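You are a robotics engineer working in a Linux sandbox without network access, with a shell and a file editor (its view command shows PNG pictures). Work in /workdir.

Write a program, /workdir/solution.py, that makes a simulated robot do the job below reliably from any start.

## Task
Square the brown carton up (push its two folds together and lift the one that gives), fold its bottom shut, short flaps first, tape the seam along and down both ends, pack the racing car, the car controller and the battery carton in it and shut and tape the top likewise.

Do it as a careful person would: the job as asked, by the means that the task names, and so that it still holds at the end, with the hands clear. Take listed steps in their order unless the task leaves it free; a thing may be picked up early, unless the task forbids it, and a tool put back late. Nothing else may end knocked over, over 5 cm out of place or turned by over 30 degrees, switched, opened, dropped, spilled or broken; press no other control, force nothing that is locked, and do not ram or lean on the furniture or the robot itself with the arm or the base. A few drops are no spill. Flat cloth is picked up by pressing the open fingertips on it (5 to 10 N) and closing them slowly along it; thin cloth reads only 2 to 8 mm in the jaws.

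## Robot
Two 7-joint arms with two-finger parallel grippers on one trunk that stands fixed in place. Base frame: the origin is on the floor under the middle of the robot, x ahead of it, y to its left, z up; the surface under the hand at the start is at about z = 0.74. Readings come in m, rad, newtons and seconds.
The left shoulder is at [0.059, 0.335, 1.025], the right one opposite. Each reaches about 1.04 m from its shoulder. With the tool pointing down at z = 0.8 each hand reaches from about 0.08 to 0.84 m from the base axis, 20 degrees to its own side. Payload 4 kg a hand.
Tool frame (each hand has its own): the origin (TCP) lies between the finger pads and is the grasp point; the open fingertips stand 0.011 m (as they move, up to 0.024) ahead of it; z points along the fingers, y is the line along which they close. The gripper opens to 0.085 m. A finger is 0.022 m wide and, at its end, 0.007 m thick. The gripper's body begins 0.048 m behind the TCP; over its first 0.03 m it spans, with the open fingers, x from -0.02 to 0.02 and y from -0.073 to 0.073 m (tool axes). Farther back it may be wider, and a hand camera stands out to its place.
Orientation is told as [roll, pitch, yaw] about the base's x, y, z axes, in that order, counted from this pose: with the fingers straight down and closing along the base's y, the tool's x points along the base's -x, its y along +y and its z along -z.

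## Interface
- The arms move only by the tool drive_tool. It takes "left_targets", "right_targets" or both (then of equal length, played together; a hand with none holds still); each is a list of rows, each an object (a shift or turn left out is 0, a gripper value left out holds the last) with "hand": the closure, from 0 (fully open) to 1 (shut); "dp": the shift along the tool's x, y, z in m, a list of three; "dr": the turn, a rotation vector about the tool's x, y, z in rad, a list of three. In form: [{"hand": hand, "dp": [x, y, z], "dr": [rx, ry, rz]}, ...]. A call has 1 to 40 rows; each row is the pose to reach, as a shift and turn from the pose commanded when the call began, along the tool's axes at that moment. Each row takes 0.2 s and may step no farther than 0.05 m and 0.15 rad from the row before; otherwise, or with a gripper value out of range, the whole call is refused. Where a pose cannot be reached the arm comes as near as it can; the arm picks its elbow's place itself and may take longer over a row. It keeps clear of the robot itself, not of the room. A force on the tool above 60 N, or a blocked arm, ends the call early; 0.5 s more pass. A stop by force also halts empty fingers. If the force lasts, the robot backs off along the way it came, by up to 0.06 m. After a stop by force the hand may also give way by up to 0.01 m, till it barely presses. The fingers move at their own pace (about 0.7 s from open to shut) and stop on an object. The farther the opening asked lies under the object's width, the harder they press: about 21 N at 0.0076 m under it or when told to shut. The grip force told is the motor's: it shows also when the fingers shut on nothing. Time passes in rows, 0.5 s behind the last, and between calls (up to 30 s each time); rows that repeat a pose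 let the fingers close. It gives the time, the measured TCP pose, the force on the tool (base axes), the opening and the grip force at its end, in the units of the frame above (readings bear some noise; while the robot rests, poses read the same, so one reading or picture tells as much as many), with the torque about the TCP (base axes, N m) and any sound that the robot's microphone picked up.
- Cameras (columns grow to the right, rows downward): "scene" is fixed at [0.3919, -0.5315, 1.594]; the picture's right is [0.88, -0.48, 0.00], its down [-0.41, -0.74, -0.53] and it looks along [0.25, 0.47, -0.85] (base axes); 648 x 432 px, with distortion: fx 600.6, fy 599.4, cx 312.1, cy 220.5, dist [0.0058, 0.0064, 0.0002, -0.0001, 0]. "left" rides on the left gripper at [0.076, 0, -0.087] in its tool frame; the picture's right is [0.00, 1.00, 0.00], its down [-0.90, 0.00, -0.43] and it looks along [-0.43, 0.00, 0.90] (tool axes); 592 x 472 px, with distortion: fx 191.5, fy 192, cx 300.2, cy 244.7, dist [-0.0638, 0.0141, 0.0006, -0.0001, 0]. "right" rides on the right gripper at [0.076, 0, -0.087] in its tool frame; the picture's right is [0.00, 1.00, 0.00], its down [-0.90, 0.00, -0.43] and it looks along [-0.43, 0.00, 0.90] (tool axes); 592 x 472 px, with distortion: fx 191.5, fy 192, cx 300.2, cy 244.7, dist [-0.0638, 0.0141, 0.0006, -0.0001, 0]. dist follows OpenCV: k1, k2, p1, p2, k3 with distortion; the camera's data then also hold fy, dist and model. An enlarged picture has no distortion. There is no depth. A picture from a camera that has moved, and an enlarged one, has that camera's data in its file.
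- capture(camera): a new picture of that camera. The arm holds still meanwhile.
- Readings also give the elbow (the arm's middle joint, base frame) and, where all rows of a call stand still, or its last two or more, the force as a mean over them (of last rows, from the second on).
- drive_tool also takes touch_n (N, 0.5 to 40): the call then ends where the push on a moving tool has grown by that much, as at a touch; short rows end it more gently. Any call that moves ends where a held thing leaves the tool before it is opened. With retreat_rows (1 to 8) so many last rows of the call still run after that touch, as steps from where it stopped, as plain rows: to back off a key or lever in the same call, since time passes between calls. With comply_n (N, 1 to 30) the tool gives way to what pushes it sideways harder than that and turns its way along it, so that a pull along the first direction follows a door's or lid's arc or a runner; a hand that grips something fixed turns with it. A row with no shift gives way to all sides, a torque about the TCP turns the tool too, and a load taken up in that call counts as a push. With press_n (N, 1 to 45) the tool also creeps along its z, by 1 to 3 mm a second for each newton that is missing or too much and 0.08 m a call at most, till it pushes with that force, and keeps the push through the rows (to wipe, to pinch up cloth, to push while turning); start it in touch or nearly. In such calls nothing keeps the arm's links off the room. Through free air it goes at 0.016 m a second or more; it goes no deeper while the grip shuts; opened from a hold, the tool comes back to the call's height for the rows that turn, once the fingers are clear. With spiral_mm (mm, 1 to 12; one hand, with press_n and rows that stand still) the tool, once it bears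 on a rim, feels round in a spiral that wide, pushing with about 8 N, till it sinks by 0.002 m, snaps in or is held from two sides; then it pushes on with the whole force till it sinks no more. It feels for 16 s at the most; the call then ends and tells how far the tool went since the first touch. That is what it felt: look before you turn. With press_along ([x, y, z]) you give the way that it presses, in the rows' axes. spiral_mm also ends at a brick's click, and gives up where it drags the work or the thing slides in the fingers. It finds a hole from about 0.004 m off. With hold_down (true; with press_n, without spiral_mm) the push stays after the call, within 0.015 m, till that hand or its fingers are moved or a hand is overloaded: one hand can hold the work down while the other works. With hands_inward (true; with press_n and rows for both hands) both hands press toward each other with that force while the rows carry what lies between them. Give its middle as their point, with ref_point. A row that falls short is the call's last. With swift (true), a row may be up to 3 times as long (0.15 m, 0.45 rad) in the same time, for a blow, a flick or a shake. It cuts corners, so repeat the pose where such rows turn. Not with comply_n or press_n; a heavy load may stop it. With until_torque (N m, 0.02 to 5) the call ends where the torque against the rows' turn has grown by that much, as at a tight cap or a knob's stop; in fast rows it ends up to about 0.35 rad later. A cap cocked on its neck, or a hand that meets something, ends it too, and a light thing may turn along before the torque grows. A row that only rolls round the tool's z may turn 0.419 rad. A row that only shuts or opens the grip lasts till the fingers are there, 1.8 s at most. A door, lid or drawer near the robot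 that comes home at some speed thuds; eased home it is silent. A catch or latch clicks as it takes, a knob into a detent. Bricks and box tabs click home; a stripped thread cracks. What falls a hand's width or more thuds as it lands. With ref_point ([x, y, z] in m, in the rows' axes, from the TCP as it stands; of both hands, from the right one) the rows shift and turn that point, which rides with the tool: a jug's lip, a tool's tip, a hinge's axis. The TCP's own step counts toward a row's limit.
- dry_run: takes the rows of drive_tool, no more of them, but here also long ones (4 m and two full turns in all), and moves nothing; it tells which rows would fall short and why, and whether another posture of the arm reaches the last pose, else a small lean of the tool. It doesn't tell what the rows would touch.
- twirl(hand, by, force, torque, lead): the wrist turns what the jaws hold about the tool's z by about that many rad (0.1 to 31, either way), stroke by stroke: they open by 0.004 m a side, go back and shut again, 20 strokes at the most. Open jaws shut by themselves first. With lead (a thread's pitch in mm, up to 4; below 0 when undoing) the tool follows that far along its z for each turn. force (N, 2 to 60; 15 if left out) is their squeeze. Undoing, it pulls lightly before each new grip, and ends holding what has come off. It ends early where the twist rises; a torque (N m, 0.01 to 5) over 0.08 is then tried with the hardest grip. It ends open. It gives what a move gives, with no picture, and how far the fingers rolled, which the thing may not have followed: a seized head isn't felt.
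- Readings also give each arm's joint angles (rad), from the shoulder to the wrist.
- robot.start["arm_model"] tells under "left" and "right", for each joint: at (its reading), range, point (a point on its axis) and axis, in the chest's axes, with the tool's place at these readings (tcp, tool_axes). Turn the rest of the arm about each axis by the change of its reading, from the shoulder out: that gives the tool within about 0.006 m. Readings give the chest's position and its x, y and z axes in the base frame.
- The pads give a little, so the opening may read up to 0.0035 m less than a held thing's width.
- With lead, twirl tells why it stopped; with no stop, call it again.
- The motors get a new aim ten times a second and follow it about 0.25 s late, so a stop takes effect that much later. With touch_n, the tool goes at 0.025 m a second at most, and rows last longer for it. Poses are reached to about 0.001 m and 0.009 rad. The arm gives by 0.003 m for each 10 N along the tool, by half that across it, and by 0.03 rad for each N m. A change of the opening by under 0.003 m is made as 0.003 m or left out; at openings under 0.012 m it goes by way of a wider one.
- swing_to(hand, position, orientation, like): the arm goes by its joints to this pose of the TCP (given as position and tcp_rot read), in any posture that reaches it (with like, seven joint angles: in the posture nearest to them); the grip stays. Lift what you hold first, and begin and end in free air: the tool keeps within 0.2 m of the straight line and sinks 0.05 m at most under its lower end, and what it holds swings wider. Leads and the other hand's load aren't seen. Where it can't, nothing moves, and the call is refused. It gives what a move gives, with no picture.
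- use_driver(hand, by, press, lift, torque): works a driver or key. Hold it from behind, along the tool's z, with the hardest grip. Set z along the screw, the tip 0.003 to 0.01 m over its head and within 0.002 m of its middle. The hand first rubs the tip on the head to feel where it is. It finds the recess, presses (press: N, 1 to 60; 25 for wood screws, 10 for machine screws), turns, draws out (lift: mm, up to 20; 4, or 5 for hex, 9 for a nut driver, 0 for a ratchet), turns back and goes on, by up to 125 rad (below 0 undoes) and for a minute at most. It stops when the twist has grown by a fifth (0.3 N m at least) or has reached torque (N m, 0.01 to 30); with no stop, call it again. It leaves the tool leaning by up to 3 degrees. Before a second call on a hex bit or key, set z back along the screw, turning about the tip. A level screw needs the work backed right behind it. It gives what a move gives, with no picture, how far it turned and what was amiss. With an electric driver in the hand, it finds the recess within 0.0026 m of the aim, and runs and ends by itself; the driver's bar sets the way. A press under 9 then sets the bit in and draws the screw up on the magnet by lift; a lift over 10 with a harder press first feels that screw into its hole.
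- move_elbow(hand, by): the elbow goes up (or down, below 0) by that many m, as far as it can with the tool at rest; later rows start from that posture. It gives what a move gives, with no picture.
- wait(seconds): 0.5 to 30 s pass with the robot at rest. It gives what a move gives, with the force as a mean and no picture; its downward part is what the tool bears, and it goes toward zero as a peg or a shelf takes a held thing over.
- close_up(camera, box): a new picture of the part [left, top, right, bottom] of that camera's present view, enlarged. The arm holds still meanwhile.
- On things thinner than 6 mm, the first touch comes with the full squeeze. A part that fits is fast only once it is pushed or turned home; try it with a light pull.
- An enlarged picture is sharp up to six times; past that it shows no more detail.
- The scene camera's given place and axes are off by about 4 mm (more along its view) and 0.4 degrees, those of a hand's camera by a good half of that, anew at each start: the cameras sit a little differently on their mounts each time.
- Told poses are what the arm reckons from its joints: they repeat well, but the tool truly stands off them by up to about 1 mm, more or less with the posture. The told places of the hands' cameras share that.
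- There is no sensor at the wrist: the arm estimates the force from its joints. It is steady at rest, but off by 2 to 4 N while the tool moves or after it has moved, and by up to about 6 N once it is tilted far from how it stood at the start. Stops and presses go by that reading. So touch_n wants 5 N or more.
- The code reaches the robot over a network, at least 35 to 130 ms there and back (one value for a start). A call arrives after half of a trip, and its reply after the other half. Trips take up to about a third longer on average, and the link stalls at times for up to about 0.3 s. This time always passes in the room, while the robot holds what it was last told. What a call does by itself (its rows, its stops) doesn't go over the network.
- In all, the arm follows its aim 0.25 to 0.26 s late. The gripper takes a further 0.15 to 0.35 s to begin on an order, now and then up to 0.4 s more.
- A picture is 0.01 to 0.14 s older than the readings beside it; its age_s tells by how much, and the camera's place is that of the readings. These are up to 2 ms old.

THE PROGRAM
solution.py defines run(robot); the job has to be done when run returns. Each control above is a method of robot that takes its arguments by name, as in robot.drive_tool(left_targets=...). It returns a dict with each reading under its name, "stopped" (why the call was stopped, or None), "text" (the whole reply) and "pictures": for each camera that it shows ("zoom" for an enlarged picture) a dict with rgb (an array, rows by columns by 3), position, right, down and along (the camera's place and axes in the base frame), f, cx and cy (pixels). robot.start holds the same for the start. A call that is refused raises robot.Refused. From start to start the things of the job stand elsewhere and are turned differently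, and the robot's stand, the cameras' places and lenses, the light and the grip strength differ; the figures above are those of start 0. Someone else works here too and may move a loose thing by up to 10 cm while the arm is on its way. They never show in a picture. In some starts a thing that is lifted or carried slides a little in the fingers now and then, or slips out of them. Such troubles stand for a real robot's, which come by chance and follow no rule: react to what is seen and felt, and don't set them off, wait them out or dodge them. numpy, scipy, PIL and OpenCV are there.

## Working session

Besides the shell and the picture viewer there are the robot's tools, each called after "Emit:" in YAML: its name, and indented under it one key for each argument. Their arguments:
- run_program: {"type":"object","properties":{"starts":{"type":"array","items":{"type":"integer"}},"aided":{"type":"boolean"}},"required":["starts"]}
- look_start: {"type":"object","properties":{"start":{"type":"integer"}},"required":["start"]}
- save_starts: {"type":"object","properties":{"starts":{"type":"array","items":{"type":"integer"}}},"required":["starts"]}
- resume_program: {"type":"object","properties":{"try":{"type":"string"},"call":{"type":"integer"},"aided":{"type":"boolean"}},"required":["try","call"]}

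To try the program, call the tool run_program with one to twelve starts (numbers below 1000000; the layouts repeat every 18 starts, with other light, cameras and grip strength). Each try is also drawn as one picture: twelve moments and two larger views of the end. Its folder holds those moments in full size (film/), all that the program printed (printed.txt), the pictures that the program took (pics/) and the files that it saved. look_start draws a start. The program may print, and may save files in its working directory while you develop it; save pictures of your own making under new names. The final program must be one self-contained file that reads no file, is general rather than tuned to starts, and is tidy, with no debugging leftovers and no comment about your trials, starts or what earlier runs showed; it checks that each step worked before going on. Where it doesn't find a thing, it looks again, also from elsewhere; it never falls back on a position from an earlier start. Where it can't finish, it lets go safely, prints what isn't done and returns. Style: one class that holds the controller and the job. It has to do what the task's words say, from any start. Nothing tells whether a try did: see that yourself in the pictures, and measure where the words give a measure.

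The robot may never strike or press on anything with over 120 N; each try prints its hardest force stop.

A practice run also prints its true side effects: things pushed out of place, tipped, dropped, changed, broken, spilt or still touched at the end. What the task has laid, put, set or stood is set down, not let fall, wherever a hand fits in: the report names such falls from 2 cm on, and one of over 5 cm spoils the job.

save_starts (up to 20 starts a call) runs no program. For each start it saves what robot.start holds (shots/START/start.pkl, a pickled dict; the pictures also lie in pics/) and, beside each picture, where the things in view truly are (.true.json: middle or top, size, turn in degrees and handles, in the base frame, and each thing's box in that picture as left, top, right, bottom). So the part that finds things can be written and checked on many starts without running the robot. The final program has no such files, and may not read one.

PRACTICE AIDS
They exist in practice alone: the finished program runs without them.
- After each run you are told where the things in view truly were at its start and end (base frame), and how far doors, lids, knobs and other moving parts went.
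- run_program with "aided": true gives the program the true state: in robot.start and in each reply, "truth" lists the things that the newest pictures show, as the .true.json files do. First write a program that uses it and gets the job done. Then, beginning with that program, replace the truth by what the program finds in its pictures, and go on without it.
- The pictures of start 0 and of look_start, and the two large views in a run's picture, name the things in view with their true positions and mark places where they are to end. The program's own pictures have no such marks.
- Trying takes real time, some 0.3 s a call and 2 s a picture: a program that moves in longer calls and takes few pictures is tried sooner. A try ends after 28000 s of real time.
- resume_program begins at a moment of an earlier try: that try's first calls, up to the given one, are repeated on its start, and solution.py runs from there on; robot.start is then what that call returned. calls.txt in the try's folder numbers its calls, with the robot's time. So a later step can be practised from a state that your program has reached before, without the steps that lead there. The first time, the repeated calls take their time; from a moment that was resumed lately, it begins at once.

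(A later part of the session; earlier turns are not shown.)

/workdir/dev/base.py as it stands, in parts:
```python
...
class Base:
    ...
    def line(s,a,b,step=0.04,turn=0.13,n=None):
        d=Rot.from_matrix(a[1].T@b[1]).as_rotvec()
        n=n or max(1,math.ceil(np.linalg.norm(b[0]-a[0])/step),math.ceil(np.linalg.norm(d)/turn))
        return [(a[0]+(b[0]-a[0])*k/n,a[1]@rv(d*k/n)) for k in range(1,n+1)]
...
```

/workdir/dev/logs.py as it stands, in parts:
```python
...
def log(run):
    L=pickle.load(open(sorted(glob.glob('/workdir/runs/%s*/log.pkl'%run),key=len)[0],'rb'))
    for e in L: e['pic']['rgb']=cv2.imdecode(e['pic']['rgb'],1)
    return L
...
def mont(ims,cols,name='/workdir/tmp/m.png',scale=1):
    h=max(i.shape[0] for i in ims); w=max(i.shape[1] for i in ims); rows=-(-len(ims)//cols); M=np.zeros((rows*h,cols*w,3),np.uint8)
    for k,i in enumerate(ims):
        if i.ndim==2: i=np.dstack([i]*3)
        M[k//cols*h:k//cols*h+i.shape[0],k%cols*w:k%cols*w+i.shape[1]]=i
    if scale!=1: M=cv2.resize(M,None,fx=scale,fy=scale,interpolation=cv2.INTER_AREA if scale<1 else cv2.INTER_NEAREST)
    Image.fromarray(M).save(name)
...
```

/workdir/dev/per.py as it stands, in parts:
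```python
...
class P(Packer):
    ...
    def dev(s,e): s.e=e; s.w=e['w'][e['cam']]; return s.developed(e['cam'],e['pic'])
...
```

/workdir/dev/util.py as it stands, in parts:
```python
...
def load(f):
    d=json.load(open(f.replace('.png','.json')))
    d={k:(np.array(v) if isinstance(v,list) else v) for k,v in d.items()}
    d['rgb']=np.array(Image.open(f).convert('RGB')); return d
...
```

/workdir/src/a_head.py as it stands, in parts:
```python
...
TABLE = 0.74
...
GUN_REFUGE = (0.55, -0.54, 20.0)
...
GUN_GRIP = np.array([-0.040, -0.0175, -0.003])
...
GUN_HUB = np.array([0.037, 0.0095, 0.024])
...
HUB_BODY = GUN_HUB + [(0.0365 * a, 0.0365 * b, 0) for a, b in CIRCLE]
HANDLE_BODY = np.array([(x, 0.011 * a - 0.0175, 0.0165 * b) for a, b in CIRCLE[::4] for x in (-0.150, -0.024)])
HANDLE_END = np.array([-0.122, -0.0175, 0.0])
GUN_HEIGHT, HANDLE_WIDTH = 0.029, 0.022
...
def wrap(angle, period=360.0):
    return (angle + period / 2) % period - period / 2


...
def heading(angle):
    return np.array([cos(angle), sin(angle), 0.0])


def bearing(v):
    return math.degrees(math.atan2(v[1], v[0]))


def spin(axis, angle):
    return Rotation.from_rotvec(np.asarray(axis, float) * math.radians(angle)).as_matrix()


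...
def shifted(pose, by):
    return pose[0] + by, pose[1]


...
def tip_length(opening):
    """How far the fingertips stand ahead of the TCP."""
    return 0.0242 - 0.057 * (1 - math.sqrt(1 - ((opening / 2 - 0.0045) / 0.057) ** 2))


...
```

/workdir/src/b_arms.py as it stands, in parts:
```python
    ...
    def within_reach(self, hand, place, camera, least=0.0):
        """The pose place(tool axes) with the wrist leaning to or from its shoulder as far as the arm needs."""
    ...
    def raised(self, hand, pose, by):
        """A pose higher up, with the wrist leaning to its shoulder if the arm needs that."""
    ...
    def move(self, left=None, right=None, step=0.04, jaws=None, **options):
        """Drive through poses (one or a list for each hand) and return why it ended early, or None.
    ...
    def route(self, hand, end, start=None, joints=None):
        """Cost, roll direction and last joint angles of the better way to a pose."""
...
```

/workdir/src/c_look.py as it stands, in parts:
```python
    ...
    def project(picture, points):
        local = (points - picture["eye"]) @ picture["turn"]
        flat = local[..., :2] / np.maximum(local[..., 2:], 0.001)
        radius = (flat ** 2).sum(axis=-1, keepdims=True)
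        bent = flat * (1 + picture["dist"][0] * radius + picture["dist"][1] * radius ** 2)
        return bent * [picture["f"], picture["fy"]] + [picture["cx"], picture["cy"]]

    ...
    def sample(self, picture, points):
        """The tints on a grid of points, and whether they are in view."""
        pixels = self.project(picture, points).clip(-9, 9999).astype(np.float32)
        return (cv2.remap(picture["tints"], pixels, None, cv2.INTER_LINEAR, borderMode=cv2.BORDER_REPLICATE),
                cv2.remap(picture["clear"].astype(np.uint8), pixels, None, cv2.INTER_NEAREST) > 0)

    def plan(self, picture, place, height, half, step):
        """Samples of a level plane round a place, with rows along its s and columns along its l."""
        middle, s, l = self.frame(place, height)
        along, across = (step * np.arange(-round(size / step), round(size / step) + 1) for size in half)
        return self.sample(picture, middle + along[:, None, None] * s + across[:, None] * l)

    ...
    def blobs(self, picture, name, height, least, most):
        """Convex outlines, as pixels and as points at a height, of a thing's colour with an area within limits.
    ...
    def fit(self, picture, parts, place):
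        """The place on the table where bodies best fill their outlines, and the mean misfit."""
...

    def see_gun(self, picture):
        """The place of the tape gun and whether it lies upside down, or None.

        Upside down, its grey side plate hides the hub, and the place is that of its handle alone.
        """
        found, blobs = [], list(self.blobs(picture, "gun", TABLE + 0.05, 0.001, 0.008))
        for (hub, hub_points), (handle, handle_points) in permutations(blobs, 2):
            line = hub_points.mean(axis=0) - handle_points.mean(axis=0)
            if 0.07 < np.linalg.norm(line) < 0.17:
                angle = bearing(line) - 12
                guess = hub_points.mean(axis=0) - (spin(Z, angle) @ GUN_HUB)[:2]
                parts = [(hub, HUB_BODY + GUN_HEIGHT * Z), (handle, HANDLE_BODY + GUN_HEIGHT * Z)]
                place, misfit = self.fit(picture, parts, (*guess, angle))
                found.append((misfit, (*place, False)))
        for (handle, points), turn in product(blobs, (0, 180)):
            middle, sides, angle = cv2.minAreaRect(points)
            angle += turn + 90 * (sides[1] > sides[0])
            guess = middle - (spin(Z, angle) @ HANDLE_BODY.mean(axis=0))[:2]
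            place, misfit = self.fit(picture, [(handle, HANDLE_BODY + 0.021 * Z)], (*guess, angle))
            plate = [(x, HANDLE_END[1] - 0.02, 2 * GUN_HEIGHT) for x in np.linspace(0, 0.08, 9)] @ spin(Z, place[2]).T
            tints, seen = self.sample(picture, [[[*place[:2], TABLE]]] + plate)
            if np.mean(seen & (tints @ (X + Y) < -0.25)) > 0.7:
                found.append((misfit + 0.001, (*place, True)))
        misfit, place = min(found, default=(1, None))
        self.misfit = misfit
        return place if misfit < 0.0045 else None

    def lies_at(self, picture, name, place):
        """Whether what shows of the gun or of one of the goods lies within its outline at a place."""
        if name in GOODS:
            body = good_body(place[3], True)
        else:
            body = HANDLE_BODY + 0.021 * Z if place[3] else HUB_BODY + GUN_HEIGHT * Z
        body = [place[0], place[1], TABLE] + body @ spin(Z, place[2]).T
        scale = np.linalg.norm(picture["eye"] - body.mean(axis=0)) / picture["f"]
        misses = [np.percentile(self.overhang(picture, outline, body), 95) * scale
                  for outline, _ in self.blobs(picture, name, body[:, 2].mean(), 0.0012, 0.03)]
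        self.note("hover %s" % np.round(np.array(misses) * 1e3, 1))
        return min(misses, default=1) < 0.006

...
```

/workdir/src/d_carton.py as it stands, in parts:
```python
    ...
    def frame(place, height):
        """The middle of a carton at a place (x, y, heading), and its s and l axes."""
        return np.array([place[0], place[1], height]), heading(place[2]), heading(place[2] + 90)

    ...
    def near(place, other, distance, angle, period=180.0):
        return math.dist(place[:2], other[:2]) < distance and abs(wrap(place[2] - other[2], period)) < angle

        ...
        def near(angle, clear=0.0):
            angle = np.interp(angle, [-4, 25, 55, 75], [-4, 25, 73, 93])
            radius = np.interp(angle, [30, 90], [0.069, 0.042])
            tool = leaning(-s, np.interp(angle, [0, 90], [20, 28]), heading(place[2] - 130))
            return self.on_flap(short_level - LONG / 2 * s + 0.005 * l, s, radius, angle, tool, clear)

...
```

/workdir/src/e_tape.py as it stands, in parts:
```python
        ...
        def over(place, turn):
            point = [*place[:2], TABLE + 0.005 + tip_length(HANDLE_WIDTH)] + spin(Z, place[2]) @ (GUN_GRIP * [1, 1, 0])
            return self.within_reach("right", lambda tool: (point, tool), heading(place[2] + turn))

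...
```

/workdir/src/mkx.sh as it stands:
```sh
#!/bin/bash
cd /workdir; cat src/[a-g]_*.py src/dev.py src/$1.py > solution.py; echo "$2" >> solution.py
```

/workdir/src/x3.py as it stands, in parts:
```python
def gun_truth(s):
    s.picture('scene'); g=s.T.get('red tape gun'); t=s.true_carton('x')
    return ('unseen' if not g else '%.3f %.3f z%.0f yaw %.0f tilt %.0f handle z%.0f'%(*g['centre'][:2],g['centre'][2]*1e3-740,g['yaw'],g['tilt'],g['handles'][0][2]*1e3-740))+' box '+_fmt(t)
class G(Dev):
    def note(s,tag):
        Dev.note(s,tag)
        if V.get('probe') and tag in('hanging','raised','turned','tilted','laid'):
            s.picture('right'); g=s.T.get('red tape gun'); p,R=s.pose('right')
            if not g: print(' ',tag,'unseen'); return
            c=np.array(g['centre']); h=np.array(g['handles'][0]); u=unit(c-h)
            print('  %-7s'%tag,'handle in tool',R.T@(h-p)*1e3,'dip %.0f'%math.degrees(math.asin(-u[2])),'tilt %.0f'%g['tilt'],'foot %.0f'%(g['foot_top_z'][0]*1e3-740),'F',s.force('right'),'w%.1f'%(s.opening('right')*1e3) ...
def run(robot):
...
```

```bash
cd /workdir; python3 - <<'E'
import sys; sys.path.insert(0,'dev'); from sub import sub
sub('a_head',("GUN_REFUGE = (0.55, -0.54, 20.0)","GUN_REFUGE = (0.56, -0.53, 35.0)"))
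sub('e_tape',("self.near(place, GUN_REFUGE, 0.07, 20, 360)","self.near(place, GUN_REFUGE, 0.05, 14, 360)"))
E
echo 'T="tints=dict(left=[.086,.371,4.862],right=[.127,.377,4.704])"' > src/x3.env
. src/x3.env; src/mkx.sh x3 "V=dict($T,probe=1,tries=1,drops=[(0,1,0.6),(0,1,0.3),(2,0,0.3),(0,1,0.9)])"
```

```text
(no output)
```

Emit:
resume_program:
  try: "065_start10"
  call: 136
  aided: true

```text
start 10: the program ran to its end; ended at 357 s after 31 calls; force stops 0; side effects: none; picture: runs/071_start10/film.png
truly, at the start (base frame, m): brown carton middle [0.651, -0.171, 0.742], turned -93.0 degrees; racing car middle [0.462, -0.02, 0.758], turned 88.0 degrees; brown carton inside top [0.606, -0.168, 0.828], turned -93.0 degrees; car controller middle [0.622, 0.029, 0.756], turned 127.0 degrees; battery carton middle [0.763, 0.071, 0.766], turned 60.0 degrees; brown carton back bottom flap middle [0.547, -0.335, 0.752], turned to 0.0 degrees (shut 90.0, open 0.0); brown carton right bottom flap middle [0.549, -0.37, 0.745], turned to -0.0 degrees (shut 90.0, open 0.0); spoiler middle [0.615, 0.205, 0.771], turned -90.0 degrees; lamp bar middle [0.57, 0.278, 0.76], turned -90.0 degrees; brown carton front bottom flap middle [0.557, -0.165, 0.742], turned to 0.0 degrees (shut 90.0, open 0.0); brown carton back wall middle [0.641, -0.341, 0.752], turned to 178.0 degrees (shut 90.0, open 0.0); brown carton right wall middle [0.639, -0.376, 0.745], turned to 2.0 degrees (shut 90.0, open 0.0); brown carton left bottom flap middle [0.563, -0.131, 0.749], turned to 0.0 degrees (shut 90.0, open 0.0); bumper middle [0.57, 0.342, 0.762], turned -90.0 degrees; aerial tube middle [0.65, 0.335, 0.818], turned -90.0 degrees; brown carton left wall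 middle [0.653, -0.136, 0.749], turned to 2.0 degrees (shut 90.0, open 0.0)
truly, at the end (base frame, m): brown carton middle [0.47, -0.062, 0.876], turned -159.0 degrees; racing car middle [0.379, 0.49, 0.758], turned 0.0 degrees; brown carton inside top [0.502, -0.143, 0.921], turned -159.0 degrees; car controller middle [0.376, 0.4, 0.756], turned 0.0 degrees; battery carton middle [0.376, 0.305, 0.766], turned 180.0 degrees; brown carton back bottom flap middle [0.518, -0.193, 0.954], turned to 52.4 degrees (shut 90.0, open 0.0); lamp bar middle [0.57, 0.278, 0.76], turned -90.0 degrees; spoiler middle [0.615, 0.205, 0.771], turned -90.0 degrees; bumper middle [0.57, 0.342, 0.762], turned -90.0 degrees; brown carton back wall middle [0.531, -0.225, 0.876], turned to 91.1 degrees (shut 90.0, open 0.0); brown carton right bottom flap middle [0.427, -0.173, 0.925], turned to 88.2 degrees (shut 90.0, open 0.0); brown carton front bottom flap middle [0.483, -0.094, 0.953], turned to 52.4 degrees (shut 90.0, open 0.0); bumper middle [0.57, 0.392, 0.762], turned -90.0 degrees; brown carton right wall middle [0.387, -0.188, 0.876], turned to 88.9 degrees (shut 90.0, open 0.0); brown carton left bottom flap middle [0.573, -0.114, 0.925], turned to 88.2 degrees (shut 90.0, open 0.0); truck body middle [0.743, 0.285, 0.784], turned -90.0 degrees
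truly, parts that move: brown carton back bottom flap turns from 90 (shut) to 0 (open) degrees: 0 at the start, -1.3 to 90.3 on the way, 52.4 at the end; brown carton right bottom flap turns from 90 (shut) to 0 (open) degrees: -0 at the start, -0 to 91.5 on the way, 88.2 at the end; brown carton front bottom flap turns from 90 (shut) to 0 (open) degrees: 0 at the start, -1.5 to 90.3 on the way, 52.4 at the end; brown carton back wall turns from 90 (shut) to 0 (open) degrees: 178 at the start, 46.7 to 178 on the way, 91.1 at the end; brown carton right wall turns from 90 (shut) to 0 (open) degrees: 2 at the start, 2 to 133.3 on the way, 88.9 at the end; brown carton left bottom flap turns from 90 (shut) to 0 (open) degrees: 0 at the start, 0 to 91.6 on the way, 88.2 at the end; brown carton left wall turns from 90 (shut) to 0 (open) degrees: 2 at the start, 2 to 133.3 on the way, 88.9 at the end; brown carton back top flap turns from 90 (shut) to 0 (open) degrees: 0 at the start, -1 to 1.8 on the way, 1.2 at the end
DROP 0 1 0.6 unseen box 0.503 -0.145 21
t347 Trouble: a move ended early: stopped in row 3 (right hand): the force on the tool changed by as much as was asked; the commanded pose now lies on the row's line, as far along as the tool got
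  t356 False unseen box 0.501 -0.144 21
```

```bash
cd /workdir; cut -c1-200 runs/071_start10/dev.txt; cat > dev/gp.py <<'E'
from per import *
# gp.py RUN idx... : montage of logged pictures
L=log(sys.argv[1]); ims=[]
for i in map(int,sys.argv[2:]):
    e=L[i]; im=cv2.resize(e['pic']['rgb'],(518,int(518*e['pic']['rgb'].shape[0]/e['pic']['rgb'].shape[1])),interpolation=cv2.INTER_AREA); cv2.putText(im,'%d %s'%(i,e['tag']),(2,14),0,0.5,(0,255,0),1); ims.append(im)
    g=e['truth'].get('red tape gun'); print(i,g and {k:g[k] for k in('centre','yaw','tilt','handles','foot_top_z')})
mont(ims,2)
E
cd dev; python3 gp.py 071 0 1 2 5
```

```text
t323 STEP rec
t324   STOP [('withdraw', 402)] stopped in row 2 (left hand): the held thing 
t332 see #1 gun None err None mis 1000.0
t333 see #2 gun None err None mis 1000.0
t336 see #3 gun 0.780 -0.347 261 err ? mis 4.2
t338 see #4 gun 0.781 -0.347 261 err [ 36.7 -10.    0.5] mis 2.2
t340 see #5 gun 0.781 -0.347 261 err [36.9 -9.8  0.7] mis 2.4
t345    hover [2.7] L [-0.6  0.   1.8] R [ 1.2 -1.   0.8] w 49.9 51.6 
t345 hover #6 tape gun True err [36.9 -9.8  0.7]
t347   STOP [('take', 825)] stopped in row 3 (right hand): the force on the tool changed by as much as was asked; the commanded pose now lies on the row's line, as far along as t
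t347 TROUBLE a move ended early: stopped in row 3 (right hand): the force on the tool changed by as much as was asked; the commanded pose now lies on the row's line, as far along as the tool got [('re
t352   STOP [('let_go', 1427)] right hand out of reach, approached as far as the arm can: row 5 (row 5: joint 4 at its end (1 is at the shoulder); short by 0.026 m and 0.0 rad)
0 None
1 None
2 None
5 {'centre': [0.744, -0.337, 0.767], 'yaw': -100.0, 'tilt': 176, 'handles': [[0.777, -0.248, 0.761]], 'foot_top_z': [0.727, 0.808]}
```

View /workdir/tmp/m.png

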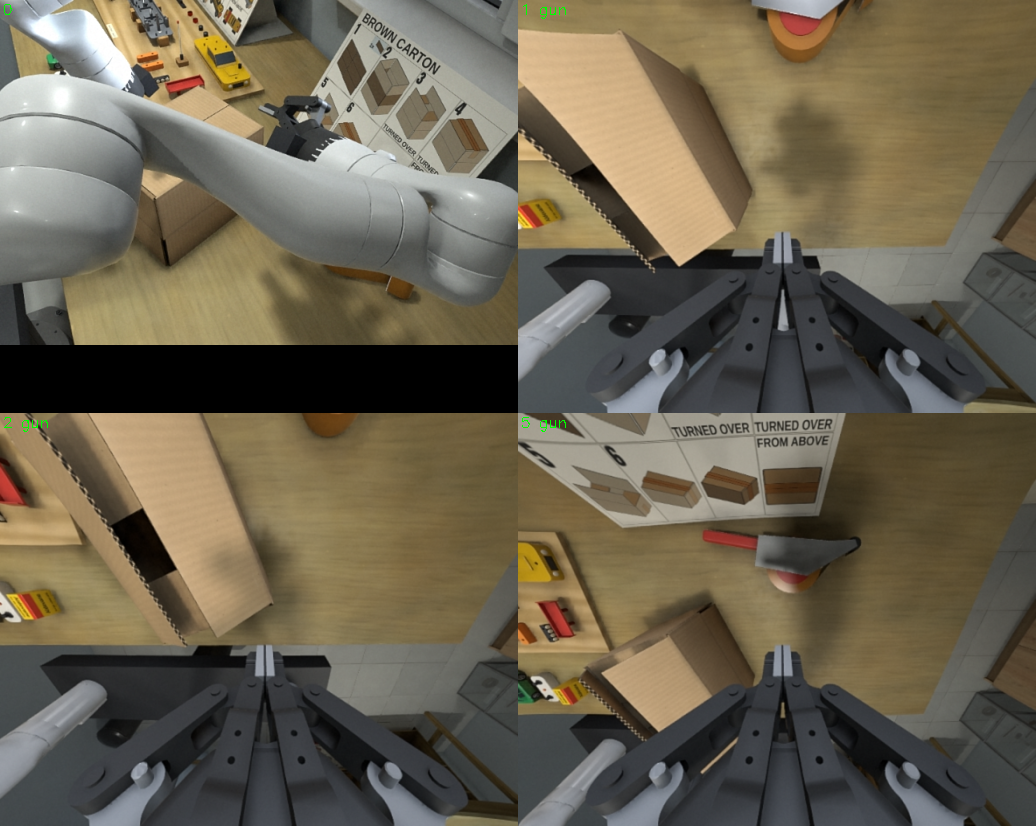

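```bash
cd /workdir/dev; python3 - <<'E'
from per import *
L=log('071'); s=P(); s.mounts['right']=L[5]['mount']; s.table_tints['right']=L[5]['tint']; ims=[]
for i,z in ((5,0.058),(6,0.058),(6,0.025)):
    pic=s.dev(L[i]); m,S,l=s.frame((0.781,-0.347,261),TABLE+z)
    g=m+np.arange(-0.2,0.2,0.0005)[None,:,None]*S-np.arange(-0.1,0.08,0.0005)[:,None,None]*l
    uv=s.project(pic,g).astype(np.float32); im=cv2.remap(pic['rgb'],uv[...,0],uv[...,1],cv2.INTER_CUBIC)
    for u in range(-150,151,50): cv2.line(im,(400+2*u,0),(400+2*u,360),(0,255,0),1); cv2.putText(im,str(u),(402+2*u,12),0,0.4,(0,255,0))
    cv2.line(im,(0,235),(800,235),(0,255,255),1); ims.append(im[60:330] if 0 else im)
mont(ims,1,scale=0.8)
M=pickle.load(open('/workdir/runs/071_start10/moves.pkl','rb'))
np.set_printoptions(precision=3)
for m in M:
    if m['stop'] and 'changed' in m['stop']: print(m['pose']['right'],m['rows'][-1]['right'][0],m['F']['right'])
E
```

```text
(array([ 0.771, -0.305,  0.819]), array([[-0.16 , -0.982,  0.102],
       [-0.987,  0.161,  0.005],
       [-0.021, -0.1  , -0.995]])) [ 0.77  -0.304  0.769] [ 0.9 -2.   1.9]
```

View /workdir/tmp/m.png

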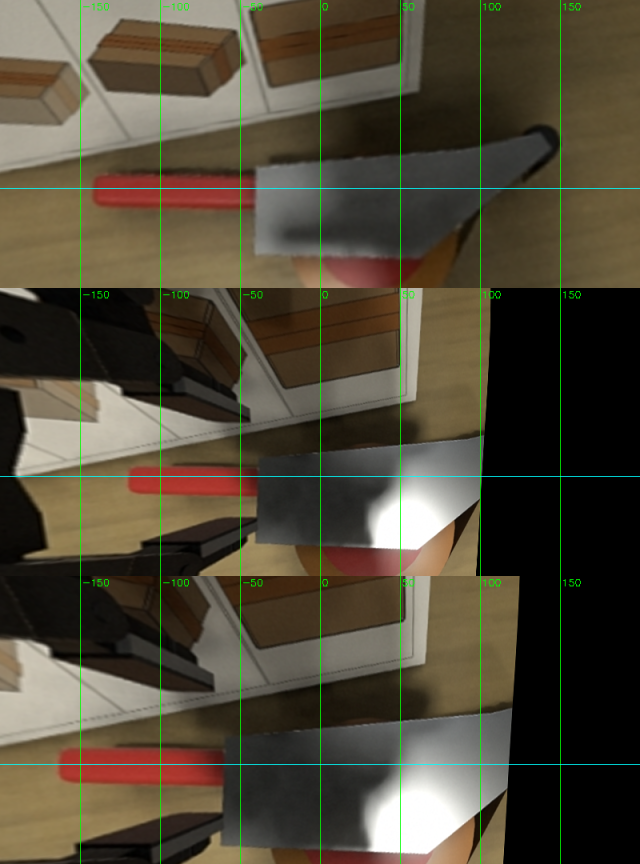

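```bash
cd /workdir; python3 - <<'E'
import sys; sys.path.insert(0,'dev'); from sub import sub
sub('e_tape',("""        def over(place, turn):
            point = [*place[:2], TABLE + 0.005 + tip_length(HANDLE_WIDTH)] + spin(Z, place[2]) @ (GUN_GRIP * [1, 1, 0])
            return self.within_reach("right", lambda tool: (point, tool), heading(place[2] + turn))

        def choose(place):
            turn = 180 * (self.route("right", self.raised("right", over(place, 0), 0.25))[0] > 0.3)
            return over(place, turn), HANDLE_WIDTH, over(GUN_REFUGE, turn)
""","""        def over(place, upside_down, turn):
            grip = [GUN_GRIP[0] - 0.021 * upside_down, GUN_GRIP[1], 0.005 + tip_length(HANDLE_WIDTH)]
            point = [*place[:2], TABLE] + spin(Z, place[2]) @ grip
            return self.within_reach("right", lambda tool: (point, tool), heading(place[2] + turn))

        def choose(place):
            turn = 180 * (self.route("right", self.raised("right", over(place, place[3], 0), 0.25))[0] > 0.3)
            return over(place, place[3], turn), HANDLE_WIDTH, over(GUN_REFUGE, place[3], turn)
"""))
sub('g_job',("self.move(**{hand: shifted(self.goal[hand], max(1.08 - self.goal[hand][0][2], 0) * Z) for hand in hands})","self.move(**{hand: self.raised(hand, self.goal[hand], max(1.08 - self.goal[hand][0][2], 0)) for hand in hands})"))
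E
. src/x3.env; src/mkx.sh x3 "V=dict($T,probe=1,tries=1,drops=[(0,1,0.6),(0,1,0.3),(2,0,0.3),(0,1,0.9)])"
```

```text
(no output)
```

Emit:
resume_program:
  try: "065_start10"
  call: 136
  aided: true

```text
start 10: the program ran to its end; ended at 355 s after 34 calls; force stops 0; side effects: none; picture: runs/072_start10/film.png
truly, at the start (base frame, m): brown carton middle [0.651, -0.171, 0.742], turned -93.0 degrees; racing car middle [0.462, -0.02, 0.758], turned 88.0 degrees; brown carton inside top [0.606, -0.168, 0.828], turned -93.0 degrees; car controller middle [0.622, 0.029, 0.756], turned 127.0 degrees; battery carton middle [0.763, 0.071, 0.766], turned 60.0 degrees; brown carton back bottom flap middle [0.547, -0.335, 0.752], turned to 0.0 degrees (shut 90.0, open 0.0); brown carton right bottom flap middle [0.549, -0.37, 0.745], turned to -0.0 degrees (shut 90.0, open 0.0); spoiler middle [0.615, 0.205, 0.771], turned -90.0 degrees; lamp bar middle [0.57, 0.278, 0.76], turned -90.0 degrees; brown carton front bottom flap middle [0.557, -0.165, 0.742], turned to 0.0 degrees (shut 90.0, open 0.0); brown carton back wall middle [0.641, -0.341, 0.752], turned to 178.0 degrees (shut 90.0, open 0.0); brown carton right wall middle [0.639, -0.376, 0.745], turned to 2.0 degrees (shut 90.0, open 0.0); brown carton left bottom flap middle [0.563, -0.131, 0.749], turned to 0.0 degrees (shut 90.0, open 0.0); bumper middle [0.57, 0.342, 0.762], turned -90.0 degrees; aerial tube middle [0.65, 0.335, 0.818], turned -90.0 degrees; brown carton left wall middle [0.653, -0.136, 0.749], turned to 2.0 degrees (shut 90.0, open 0.0)
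truly, at the end (base frame, m): brown carton middle [0.47, -0.062, 0.876], turned -158.0 degrees; racing car middle [0.379, 0.49, 0.758], turned 0.0 degrees; brown carton inside top [0.502, -0.143, 0.921], turned -158.0 degrees; car controller middle [0.376, 0.4, 0.756], turned 0.0 degrees; battery carton middle [0.376, 0.305, 0.766], turned 180.0 degrees; brown carton back bottom flap middle [0.519, -0.193, 0.954], turned to 52.4 degrees (shut 90.0, open 0.0); lamp bar middle [0.57, 0.278, 0.76], turned -90.0 degrees; spoiler middle [0.615, 0.205, 0.771], turned -90.0 degrees; brown carton back wall middle [0.531, -0.225, 0.876], turned to 91.1 degrees (shut 90.0, open 0.0); bumper middle [0.57, 0.342, 0.762], turned -90.0 degrees; aerial tube middle [0.65, 0.335, 0.818], turned -90.0 degrees; brown carton right bottom flap middle [0.428, -0.173, 0.925], turned to 88.2 degrees (shut 90.0, open 0.0); brown carton front bottom flap middle [0.483, -0.094, 0.953], turned to 52.4 degrees (shut 90.0, open 0.0); bumper middle [0.57, 0.392, 0.762], turned -90.0 degrees; brown carton right wall middle [0.387, -0.189, 0.876], turned to 88.9 degrees (shut 90.0, open 0.0); brown carton left bottom flap middle [0.574, -0.114, 0.925], turned to 88.2 degrees (shut 90.0, open 0.0)
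truly, parts that move: brown carton back bottom flap turns from 90 (shut) to 0 (open) degrees: 0 at the start, 0 to 90.3 on the way, 52.4 at the end; brown carton right bottom flap turns from 90 (shut) to 0 (open) degrees: -0 at the start, -0 to 90 on the way, 88.2 at the end; brown carton front bottom flap turns from 90 (shut) to 0 (open) degrees: 0 at the start, 0 to 90.3 on the way, 52.4 at the end; brown carton back wall turns from 90 (shut) to 0 (open) degrees: 178 at the start, 91.1 to 178 on the way, 91.1 at the end; brown carton right wall turns from 90 (shut) to 0 (open) degrees: 2 at the start, 2 to 88.9 on the way, 88.9 at the end; brown carton left bottom flap turns from 90 (shut) to 0 (open) degrees: 0 at the start, 0 to 90 on the way, 88.2 at the end; brown carton left wall turns from 90 (shut) to 0 (open) degrees: 2 at the start, 2 to 88.9 on the way, 88.9 at the end; brown carton right top flap turns from 90 (shut) to 0 (open) degrees: 0.1 at the start, 0.1 to 0.1 on the way, 0.1 at the end
DROP 0 1 0.6 0.692 -0.282 z55 yaw 168 tilt 66 handle z39 box 0.503 -0.145 21
t348 Trouble: the tape gun is not to be seen
  t355 False unseen box 0.501 -0.144 21
```

```bash
cd /workdir; cut -c1-200 runs/072_start10/dev.txt; cd dev; python3 gp.py 072 1 3 7 6
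```

```text
t322 STEP rec
t323   STOP [('withdraw', 402)] stopped in row 2 (left hand): the held thing 
t330 see #1 gun None err None mis 1000.0
t332 see #2 gun None err None mis 1000.0
t334 see #3 gun None err None mis 12.2
t336 see #4 gun None err None mis 12.4
t338 see #5 gun None err None mis 1000.0
t341 see #6 gun None err None mis 8.4
t343 see #7 gun None err None mis 1000.0
t346 see #8 gun None err None mis 1000.0
t348 see #9 gun None err None mis 1000.0
t348 TROUBLE the tape gun is not to be seen [('rec', 1560), ('recover_gun', 1111)]
1 {'centre': [0.692, -0.281, 0.795], 'yaw': 168.0, 'tilt': 66, 'handles': [[0.785, -0.293, 0.779]], 'foot_top_z': [0.68, 0.909]}
3 {'centre': [0.692, -0.281, 0.795], 'yaw': 168.0, 'tilt': 66, 'handles': [[0.785, -0.293, 0.779]], 'foot_top_z': [0.68, 0.909]}
7 {'centre': [0.692, -0.281, 0.795], 'yaw': 168.0, 'tilt': 66, 'handles': [[0.785, -0.293, 0.779]], 'foot_top_z': [0.68, 0.909]}
6 {'centre': [0.692, -0.281, 0.795], 'yaw': 168.0, 'tilt': 66, 'handles': [[0.785, -0.293, 0.779]], 'foot_top_z': [0.68, 0.909]}
```

View /workdir/tmp/m.png

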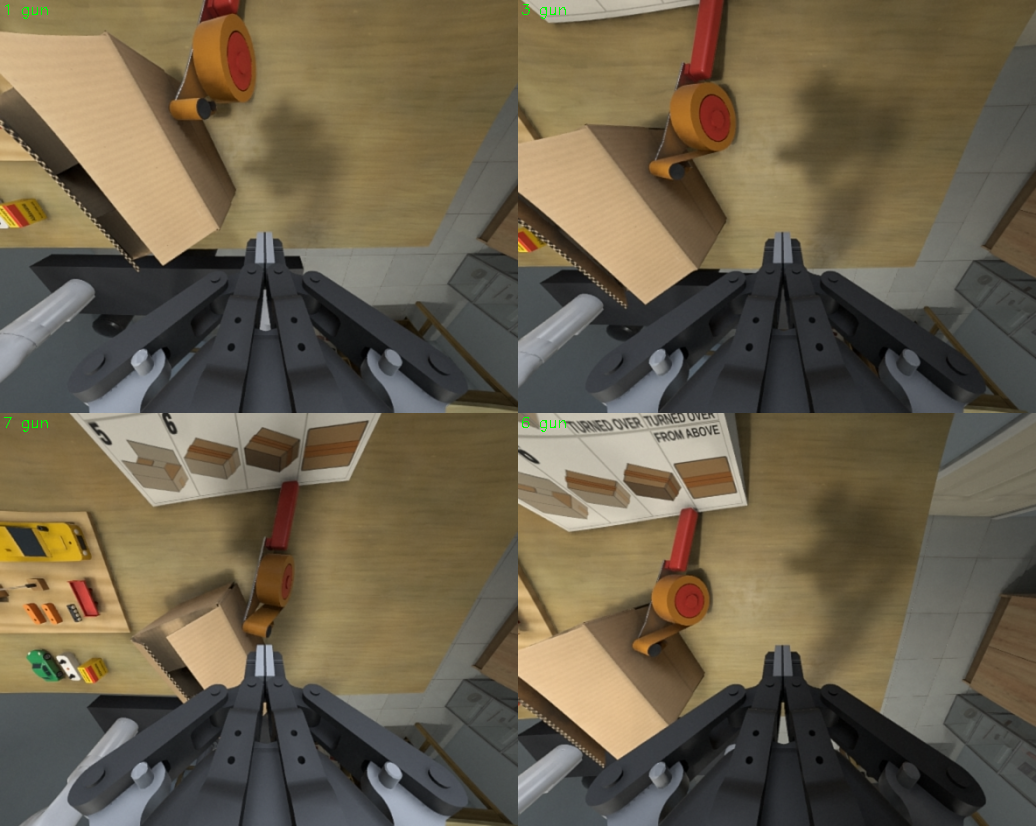

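```bash
cd /workdir; python3 - <<'E'
s=open('src/c_look.py').read()
a=s.index("    def see_gun(self"); b=s.index("    def lies_at(")
s=s[:a]+'''    def see_gun(self, picture):
        """The place of the tape gun and whether it has toppled off its side plate, or None."""
        found = []
        for (hub, hub_points), (handle, handle_points) in permutations(self.blobs(picture, "gun", TABLE + 0.05, 0.001, 0.008), 2):
            line = hub_points.mean(axis=0) - handle_points.mean(axis=0)
            if 0.07 < np.linalg.norm(line) < 0.17:
                angle = bearing(line) - 12
                guess = hub_points.mean(axis=0) - (spin(Z, angle) @ GUN_HUB)[:2]
                parts = [(hub, HUB_BODY + GUN_HEIGHT * Z), (handle, HANDLE_BODY + GUN_HEIGHT * Z)]
                found.append(self.fit(picture, parts, (*guess, angle))[::-1])
        misfit, place = min(found, default=(1, None))
        self.misfit = misfit
        return (*place, False) if misfit < 0.0045 else self.see_toppled_gun(picture)

    def see_toppled_gun(self, picture):
        """The place of a gun that lies anyhow, taken from its handle: a red bar with the tape roll at one end."""
        found = []
        for _, points in self.blobs(picture, "gun", TABLE + GUN_HEIGHT, 0.0015, 0.007):
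            middle, sides, angle = cv2.minAreaRect(points)
            for turn in (0, 180) if 0.085 < max(sides) < 0.17 and max(sides) > 2.2 * min(sides) else ():
                turn += angle + 90 * (sides[1] > sides[0])
                end = np.r_[middle, 0] - max(sides) / 2 * heading(turn)
                roll = end + (GUN_HUB[0] - HANDLE_END[0]) * heading(turn)
                tints, seen = self.plan(picture, (*roll[:2], turn), TABLE + 0.04, (0.06, 0.085), 0.003)
                area = 0.003 ** 2 * np.sum(seen & (tints[..., 0] > 0.15) & (tints[..., 1] > 0.3))
                found.append((area, (*(end - spin(Z, turn) @ HANDLE_END)[:2], turn, True)))
        area, place = max(found, default=(0, None))
        self.slit = sorted(round(f[0] * 1e4, 1) for f in found)
        return place if area > 0.0004 else None

'''+s[b:]
s=s.replace("body = HANDLE_BODY + 0.021 * Z if place[3] else HUB_BODY + GUN_HEIGHT * Z","body = (HANDLE_BODY if place[3] else HUB_BODY) + GUN_HEIGHT * Z")
open('src/c_look.py','w').write(s)
import sys; sys.path.insert(0,'dev'); from sub import sub
sub('a_head',("HANDLE_END = np.array([-0.122, -0.0175, 0.0])","HANDLE_END = np.array([-0.152, -0.0175, 0.0])"))
E
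cat > dev/gt.py <<'E'
from per import *
import re
for f in sorted(glob.glob('/workdir/runs/*/log.pkl')):
    r=f.split('/')[-2]
    if not re.match(sys.argv[1],r): continue
    L=log(r); s=P()
    for i,e in enumerate(L):
        if e['cam']!='right' or e.get('tint') is None or e['tag'] in ('inhand',) or e['tag'].startswith('hover'): continue
        s.mounts['right']=e['mount']; s.table_tints['right']=e['tint']; pic=s.dev(e); s.slit=None
        p=s.see_gun(pic); g=e['truth'].get('red tape gun')
        if g is None and p is None: continue
        if p is not None and not p[3] and g and g['tilt']<5: continue
        if p is None and g['tilt']<5: continue
        er=''
        if p is not None and g:
            h=np.array(g['handles'][0]); d=spin(Z,p[2]).T@(np.array([*p[:2],0])+spin(Z,p[2])@[-0.085,-0.0175,0]-h); er='%s %.0f'%(d[:2]*1e3,wrap(p[2]-g['yaw']))
        print(r,i,e['tag'],p and '%.3f %.3f %.0f %s'%p,'mis %.1f'%(s.misfit*1e3),s.slit,'| tilt',g and g['tilt'],er)
E
cd dev; python3 gt.py '059_start6|063|065_start10|07[12]' | head -70
```

```text
059_start6 3 gun 0.546 -0.575 -8 False mis 3.5 None | tilt None 
059_start6 10 flat 0.545 -0.576 -7 False mis 3.8 None | tilt None 
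059_start6 12 flat 0.544 -0.567 358 True mis 4.9 [np.float64(0.0), np.float64(82.7)] | tilt None 
059_start6 13 lying 0.546 -0.569 354 True mis 5.1 [np.float64(0.0), np.float64(3.7), np.float64(6.4), np.float64(80.1)] | tilt None 
059_start6 14 lying 0.544 -0.566 359 True mis 5.1 [np.float64(0.0), np.float64(4.9), np.float64(6.6), np.float64(85.1)] | tilt None 
059_start6 15 standing 0.545 -0.568 357 True mis 5.1 [np.float64(0.0), np.float64(80.5)] | tilt None 
059_start6 16 standing 0.544 -0.567 358 True mis 5.0 [np.float64(0.0), np.float64(3.3), np.float64(11.3), np.float64(81.9)] | tilt None 
059_start6 19 gun 0.544 -0.578 -7 False mis 0.9 None | tilt None 
059_start6 59 gun None mis 1000.0 [np.float64(0.0), np.float64(0.8)] | tilt 176 
059_start6 60 gun None mis 1000.0 [np.float64(0.0), np.float64(0.0)] | tilt 176 
059_start6 61 gun None mis 1000.0 [np.float64(0.0), np.float64(0.3)] | tilt 176 
059_start6 62 gun None mis 1000.0 [np.float64(0.0), np.float64(0.0)] | tilt 176 
059_start6 63 gun None mis 1000.0 [np.float64(0.0), np.float64(0.0)] | tilt 176 
059_start6 64 gun None mis 1000.0 [] | tilt 176 
059_start6 65 gun 0.556 -0.430 36 True mis 1000.0 [np.float64(0.0), np.float64(23.8)] | tilt None 
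059_start6 67 gun None mis 1000.0 [np.float64(0.0), np.float64(0.5)] | tilt 176 
059_start6 68 gun None mis 1000.0 [np.float64(0.0), np.float64(0.0)] | tilt 176 
059_start6 69 gun None mis 1000.0 [np.float64(0.0), np.float64(0.2)] | tilt 176 
059_start6 70 gun None mis 1000.0 [np.float64(0.0), np.float64(0.0)] | tilt 176 
059_start6 71 gun None mis 1000.0 [np.float64(0.0), np.float64(0.2)] | tilt 176 
059_start6 72 gun None mis 1000.0 [] | tilt 176 
059_start6 73 gun 0.557 -0.432 34 True mis 1000.0 [np.float64(0.0), np.float64(23.3)] | tilt None 
065_start10 14 flat 0.607 -0.528 20 True mis 1000.0 [np.float64(0.0), np.float64(33.4)] | tilt 0 [ 4.5 -0.4] 5
065_start10 15 flat 0.616 -0.535 15 False mis 2.9 None | tilt None 
065_start10 16 flat 0.610 -0.529 17 True mis 8.5 [np.float64(0.0), np.float64(57.0)] | tilt None 
065_start10 17 flat 0.611 -0.530 17 True mis 8.6 [np.float64(0.0), np.float64(56.1)] | tilt None 
065_start10 18 flat 0.615 -0.534 15 False mis 4.3 None | tilt None 
065_start10 19 flat 0.611 -0.529 16 True mis 9.5 [np.float64(0.0), np.float64(55.5)] | tilt None 
065_start10 20 lying 0.613 -0.529 15 True mis 5.4 [np.float64(0.0), np.float64(0.0), np.float64(4.8), np.float64(78.8)] | tilt None 
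065_start10 21 lying 0.613 -0.529 15 True mis 5.4 [np.float64(0.0), np.float64(0.0), np.float64(5.1), np.float64(77.9)] | tilt None 
065_start10 22 standing 0.612 -0.529 15 True mis 4.9 [np.float64(0.0), np.float64(0.0), np.float64(4.7), np.float64(75.0)] | tilt None 
065_start10 23 standing 0.613 -0.530 15 True mis 4.8 [np.float64(0.0), np.float64(0.0), np.float64(6.0), np.float64(76.3)] | tilt None 
065_start10 32 gun 0.713 0.020 -101 False mis 3.2 None | tilt None 
065_start10 34 gun 0.714 0.020 -101 False mis 2.7 None | tilt None 
065_start10 35 gun 0.715 0.021 -101 False mis 1.0 None | tilt None 
065_start10 37 gun 0.716 0.021 -101 False mis 0.9 None | tilt None 
065_start10 39 gun 0.716 0.021 -101 False mis 1.0 None | tilt None 
071_start10 3 gun 0.779 -0.343 261 True mis 1000.0 [np.float64(0.0), np.float64(18.7)] | tilt None 
071_start10 4 gun 0.780 -0.346 260 True mis 1000.0 [np.float64(0.0), np.float64(7.6)] | tilt 176 [10.7  1.9] 0
071_start10 5 gun 0.780 -0.345 260 True mis 1000.0 [np.float64(0.0), np.float64(8.1)] | tilt 176 [9.8 1.9] 0
072_start10 1 gun None mis 1000.0 [] | tilt 66 
072_start10 3 gun 0.690 -0.261 153 True mis 12.2 [np.float64(0.0), np.float64(72.6)] | tilt 66 [14.5 -3.1] -15
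072_start10 4 gun 0.689 -0.246 146 True mis 12.4 [np.float64(0.0), np.float64(60.9)] | tilt None 
072_start10 6 gun 0.696 -0.263 150 True mis 8.4 [np.float64(0.0), np.float64(71.0)] | tilt 66 [ 7.2 -0.1] -18
072_start10 7 gun 0.691 -0.291 170 True mis 1000.0 [np.float64(0.0), np.float64(59.7)] | tilt 66 [ 7.9 -4.4] 2
072_start10 8 gun 0.691 -0.319 183 True mis 1000.0 [np.float64(0.0), np.float64(0.3), np.float64(2.1), np.float64(28.6)] | tilt None 
```

```bash
cd /workdir/dev; python3 - <<'E'
from per import *
np.set_printoptions(precision=2)
ims=[]
for r,ii in (('059_start6',(59,61,63,64)),('071',(4,5))):
    L=log(r); s=P()
    for i in ii:
        e=L[i]; s.mounts['right']=e['mount']; s.table_tints['right']=e['tint']; pic=s.dev(e); g=e['truth']['red tape gun']
        m,S,l=s.frame((*g['centre'][:2],g['yaw']),TABLE+0.04)
        G=m+np.arange(-0.17,0.17,0.001)[None,:,None]*S-np.arange(-0.09,0.09,0.001)[:,None,None]*l
        uv=s.project(pic,G).astype(np.float32); im=cv2.remap(pic['rgb'],uv[...,0],uv[...,1],cv2.INTER_CUBIC); ims.append(im)
        t,_=s.sample(pic,G); print(r,i,'eye',np.array([(pic['eye']-m)@S,(pic['eye']-m)@l]),[t[90+v,207] for v in (0,35,45,52,58)])
mont(ims,3)
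E
```

```text
059_start6 59 eye [-0.12  0.11] [array([-0.16, -0.39,  0.62], dtype=float32), array([-0.16, -0.38,  0.42], dtype=float32), array([-0.16, -0.38,  0.33], dtype=float32), array([ 0.12, -0.07, -0.  ], dtype=float32), array([ 0.27,  0.36, -0.16], dtype=float32)]
059_start6 61 eye [-0.1  -0.01] [array([-0.14, -0.37,  0.84], dtype=float32), array([ 0.61, -0.31,  0.02], dtype=float32), array([ 0.53, -0.18, -0.03], dtype=float32), array([ 0.25,  0.22, -0.01], dtype=float32), array([ 0.26,  0.24, -0.  ], dtype=float32)]
059_start6 63 eye [-0.15  0.06] [array([-0.15, -0.38,  0.59], dtype=float32), array([ 0.67, -0.3 , -0.12], dtype=float32), array([ 0.69, -0.3 , -0.13], dtype=float32), array([ 0.4 , -0.  , -0.07], dtype=float32), array([ 0.25,  0.22, -0.08], dtype=float32)]
059_start6 64 eye [ 0.1 -0.1] [array([-0.18, -0.4 ,  0.89], dtype=float32), array([ 0.43, -0.32,  0.07], dtype=float32), array([ 0.25, -0.09,  0.04], dtype=float32), array([0.18, 0.02, 0.05], dtype=float32), array([0.17, 0.01, 0.02], dtype=float32)]
071 4 eye [ 0.01 -0.  ] [array([-0.13, -0.32, -0.7 ], dtype=float32), array([ 0.49, -0.32, -0.19], dtype=float32), array([ 0.22, -0.25,  0.1 ], dtype=float32), array([ 0.03, -0.22,  0.37], dtype=float32), array([ 0.01, -0.24,  0.48], dtype=float32)]
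071 5 eye [0.01 0.  ] [array([-0.12, -0.31, -0.77], dtype=float32), array([ 0.5 , -0.32, -0.3 ], dtype=float32), array([ 0.24, -0.25, -0.01], dtype=float32), array([ 0.03, -0.22,  0.27], dtype=float32), array([ 0.01, -0.23,  0.38], dtype=float32)]
```

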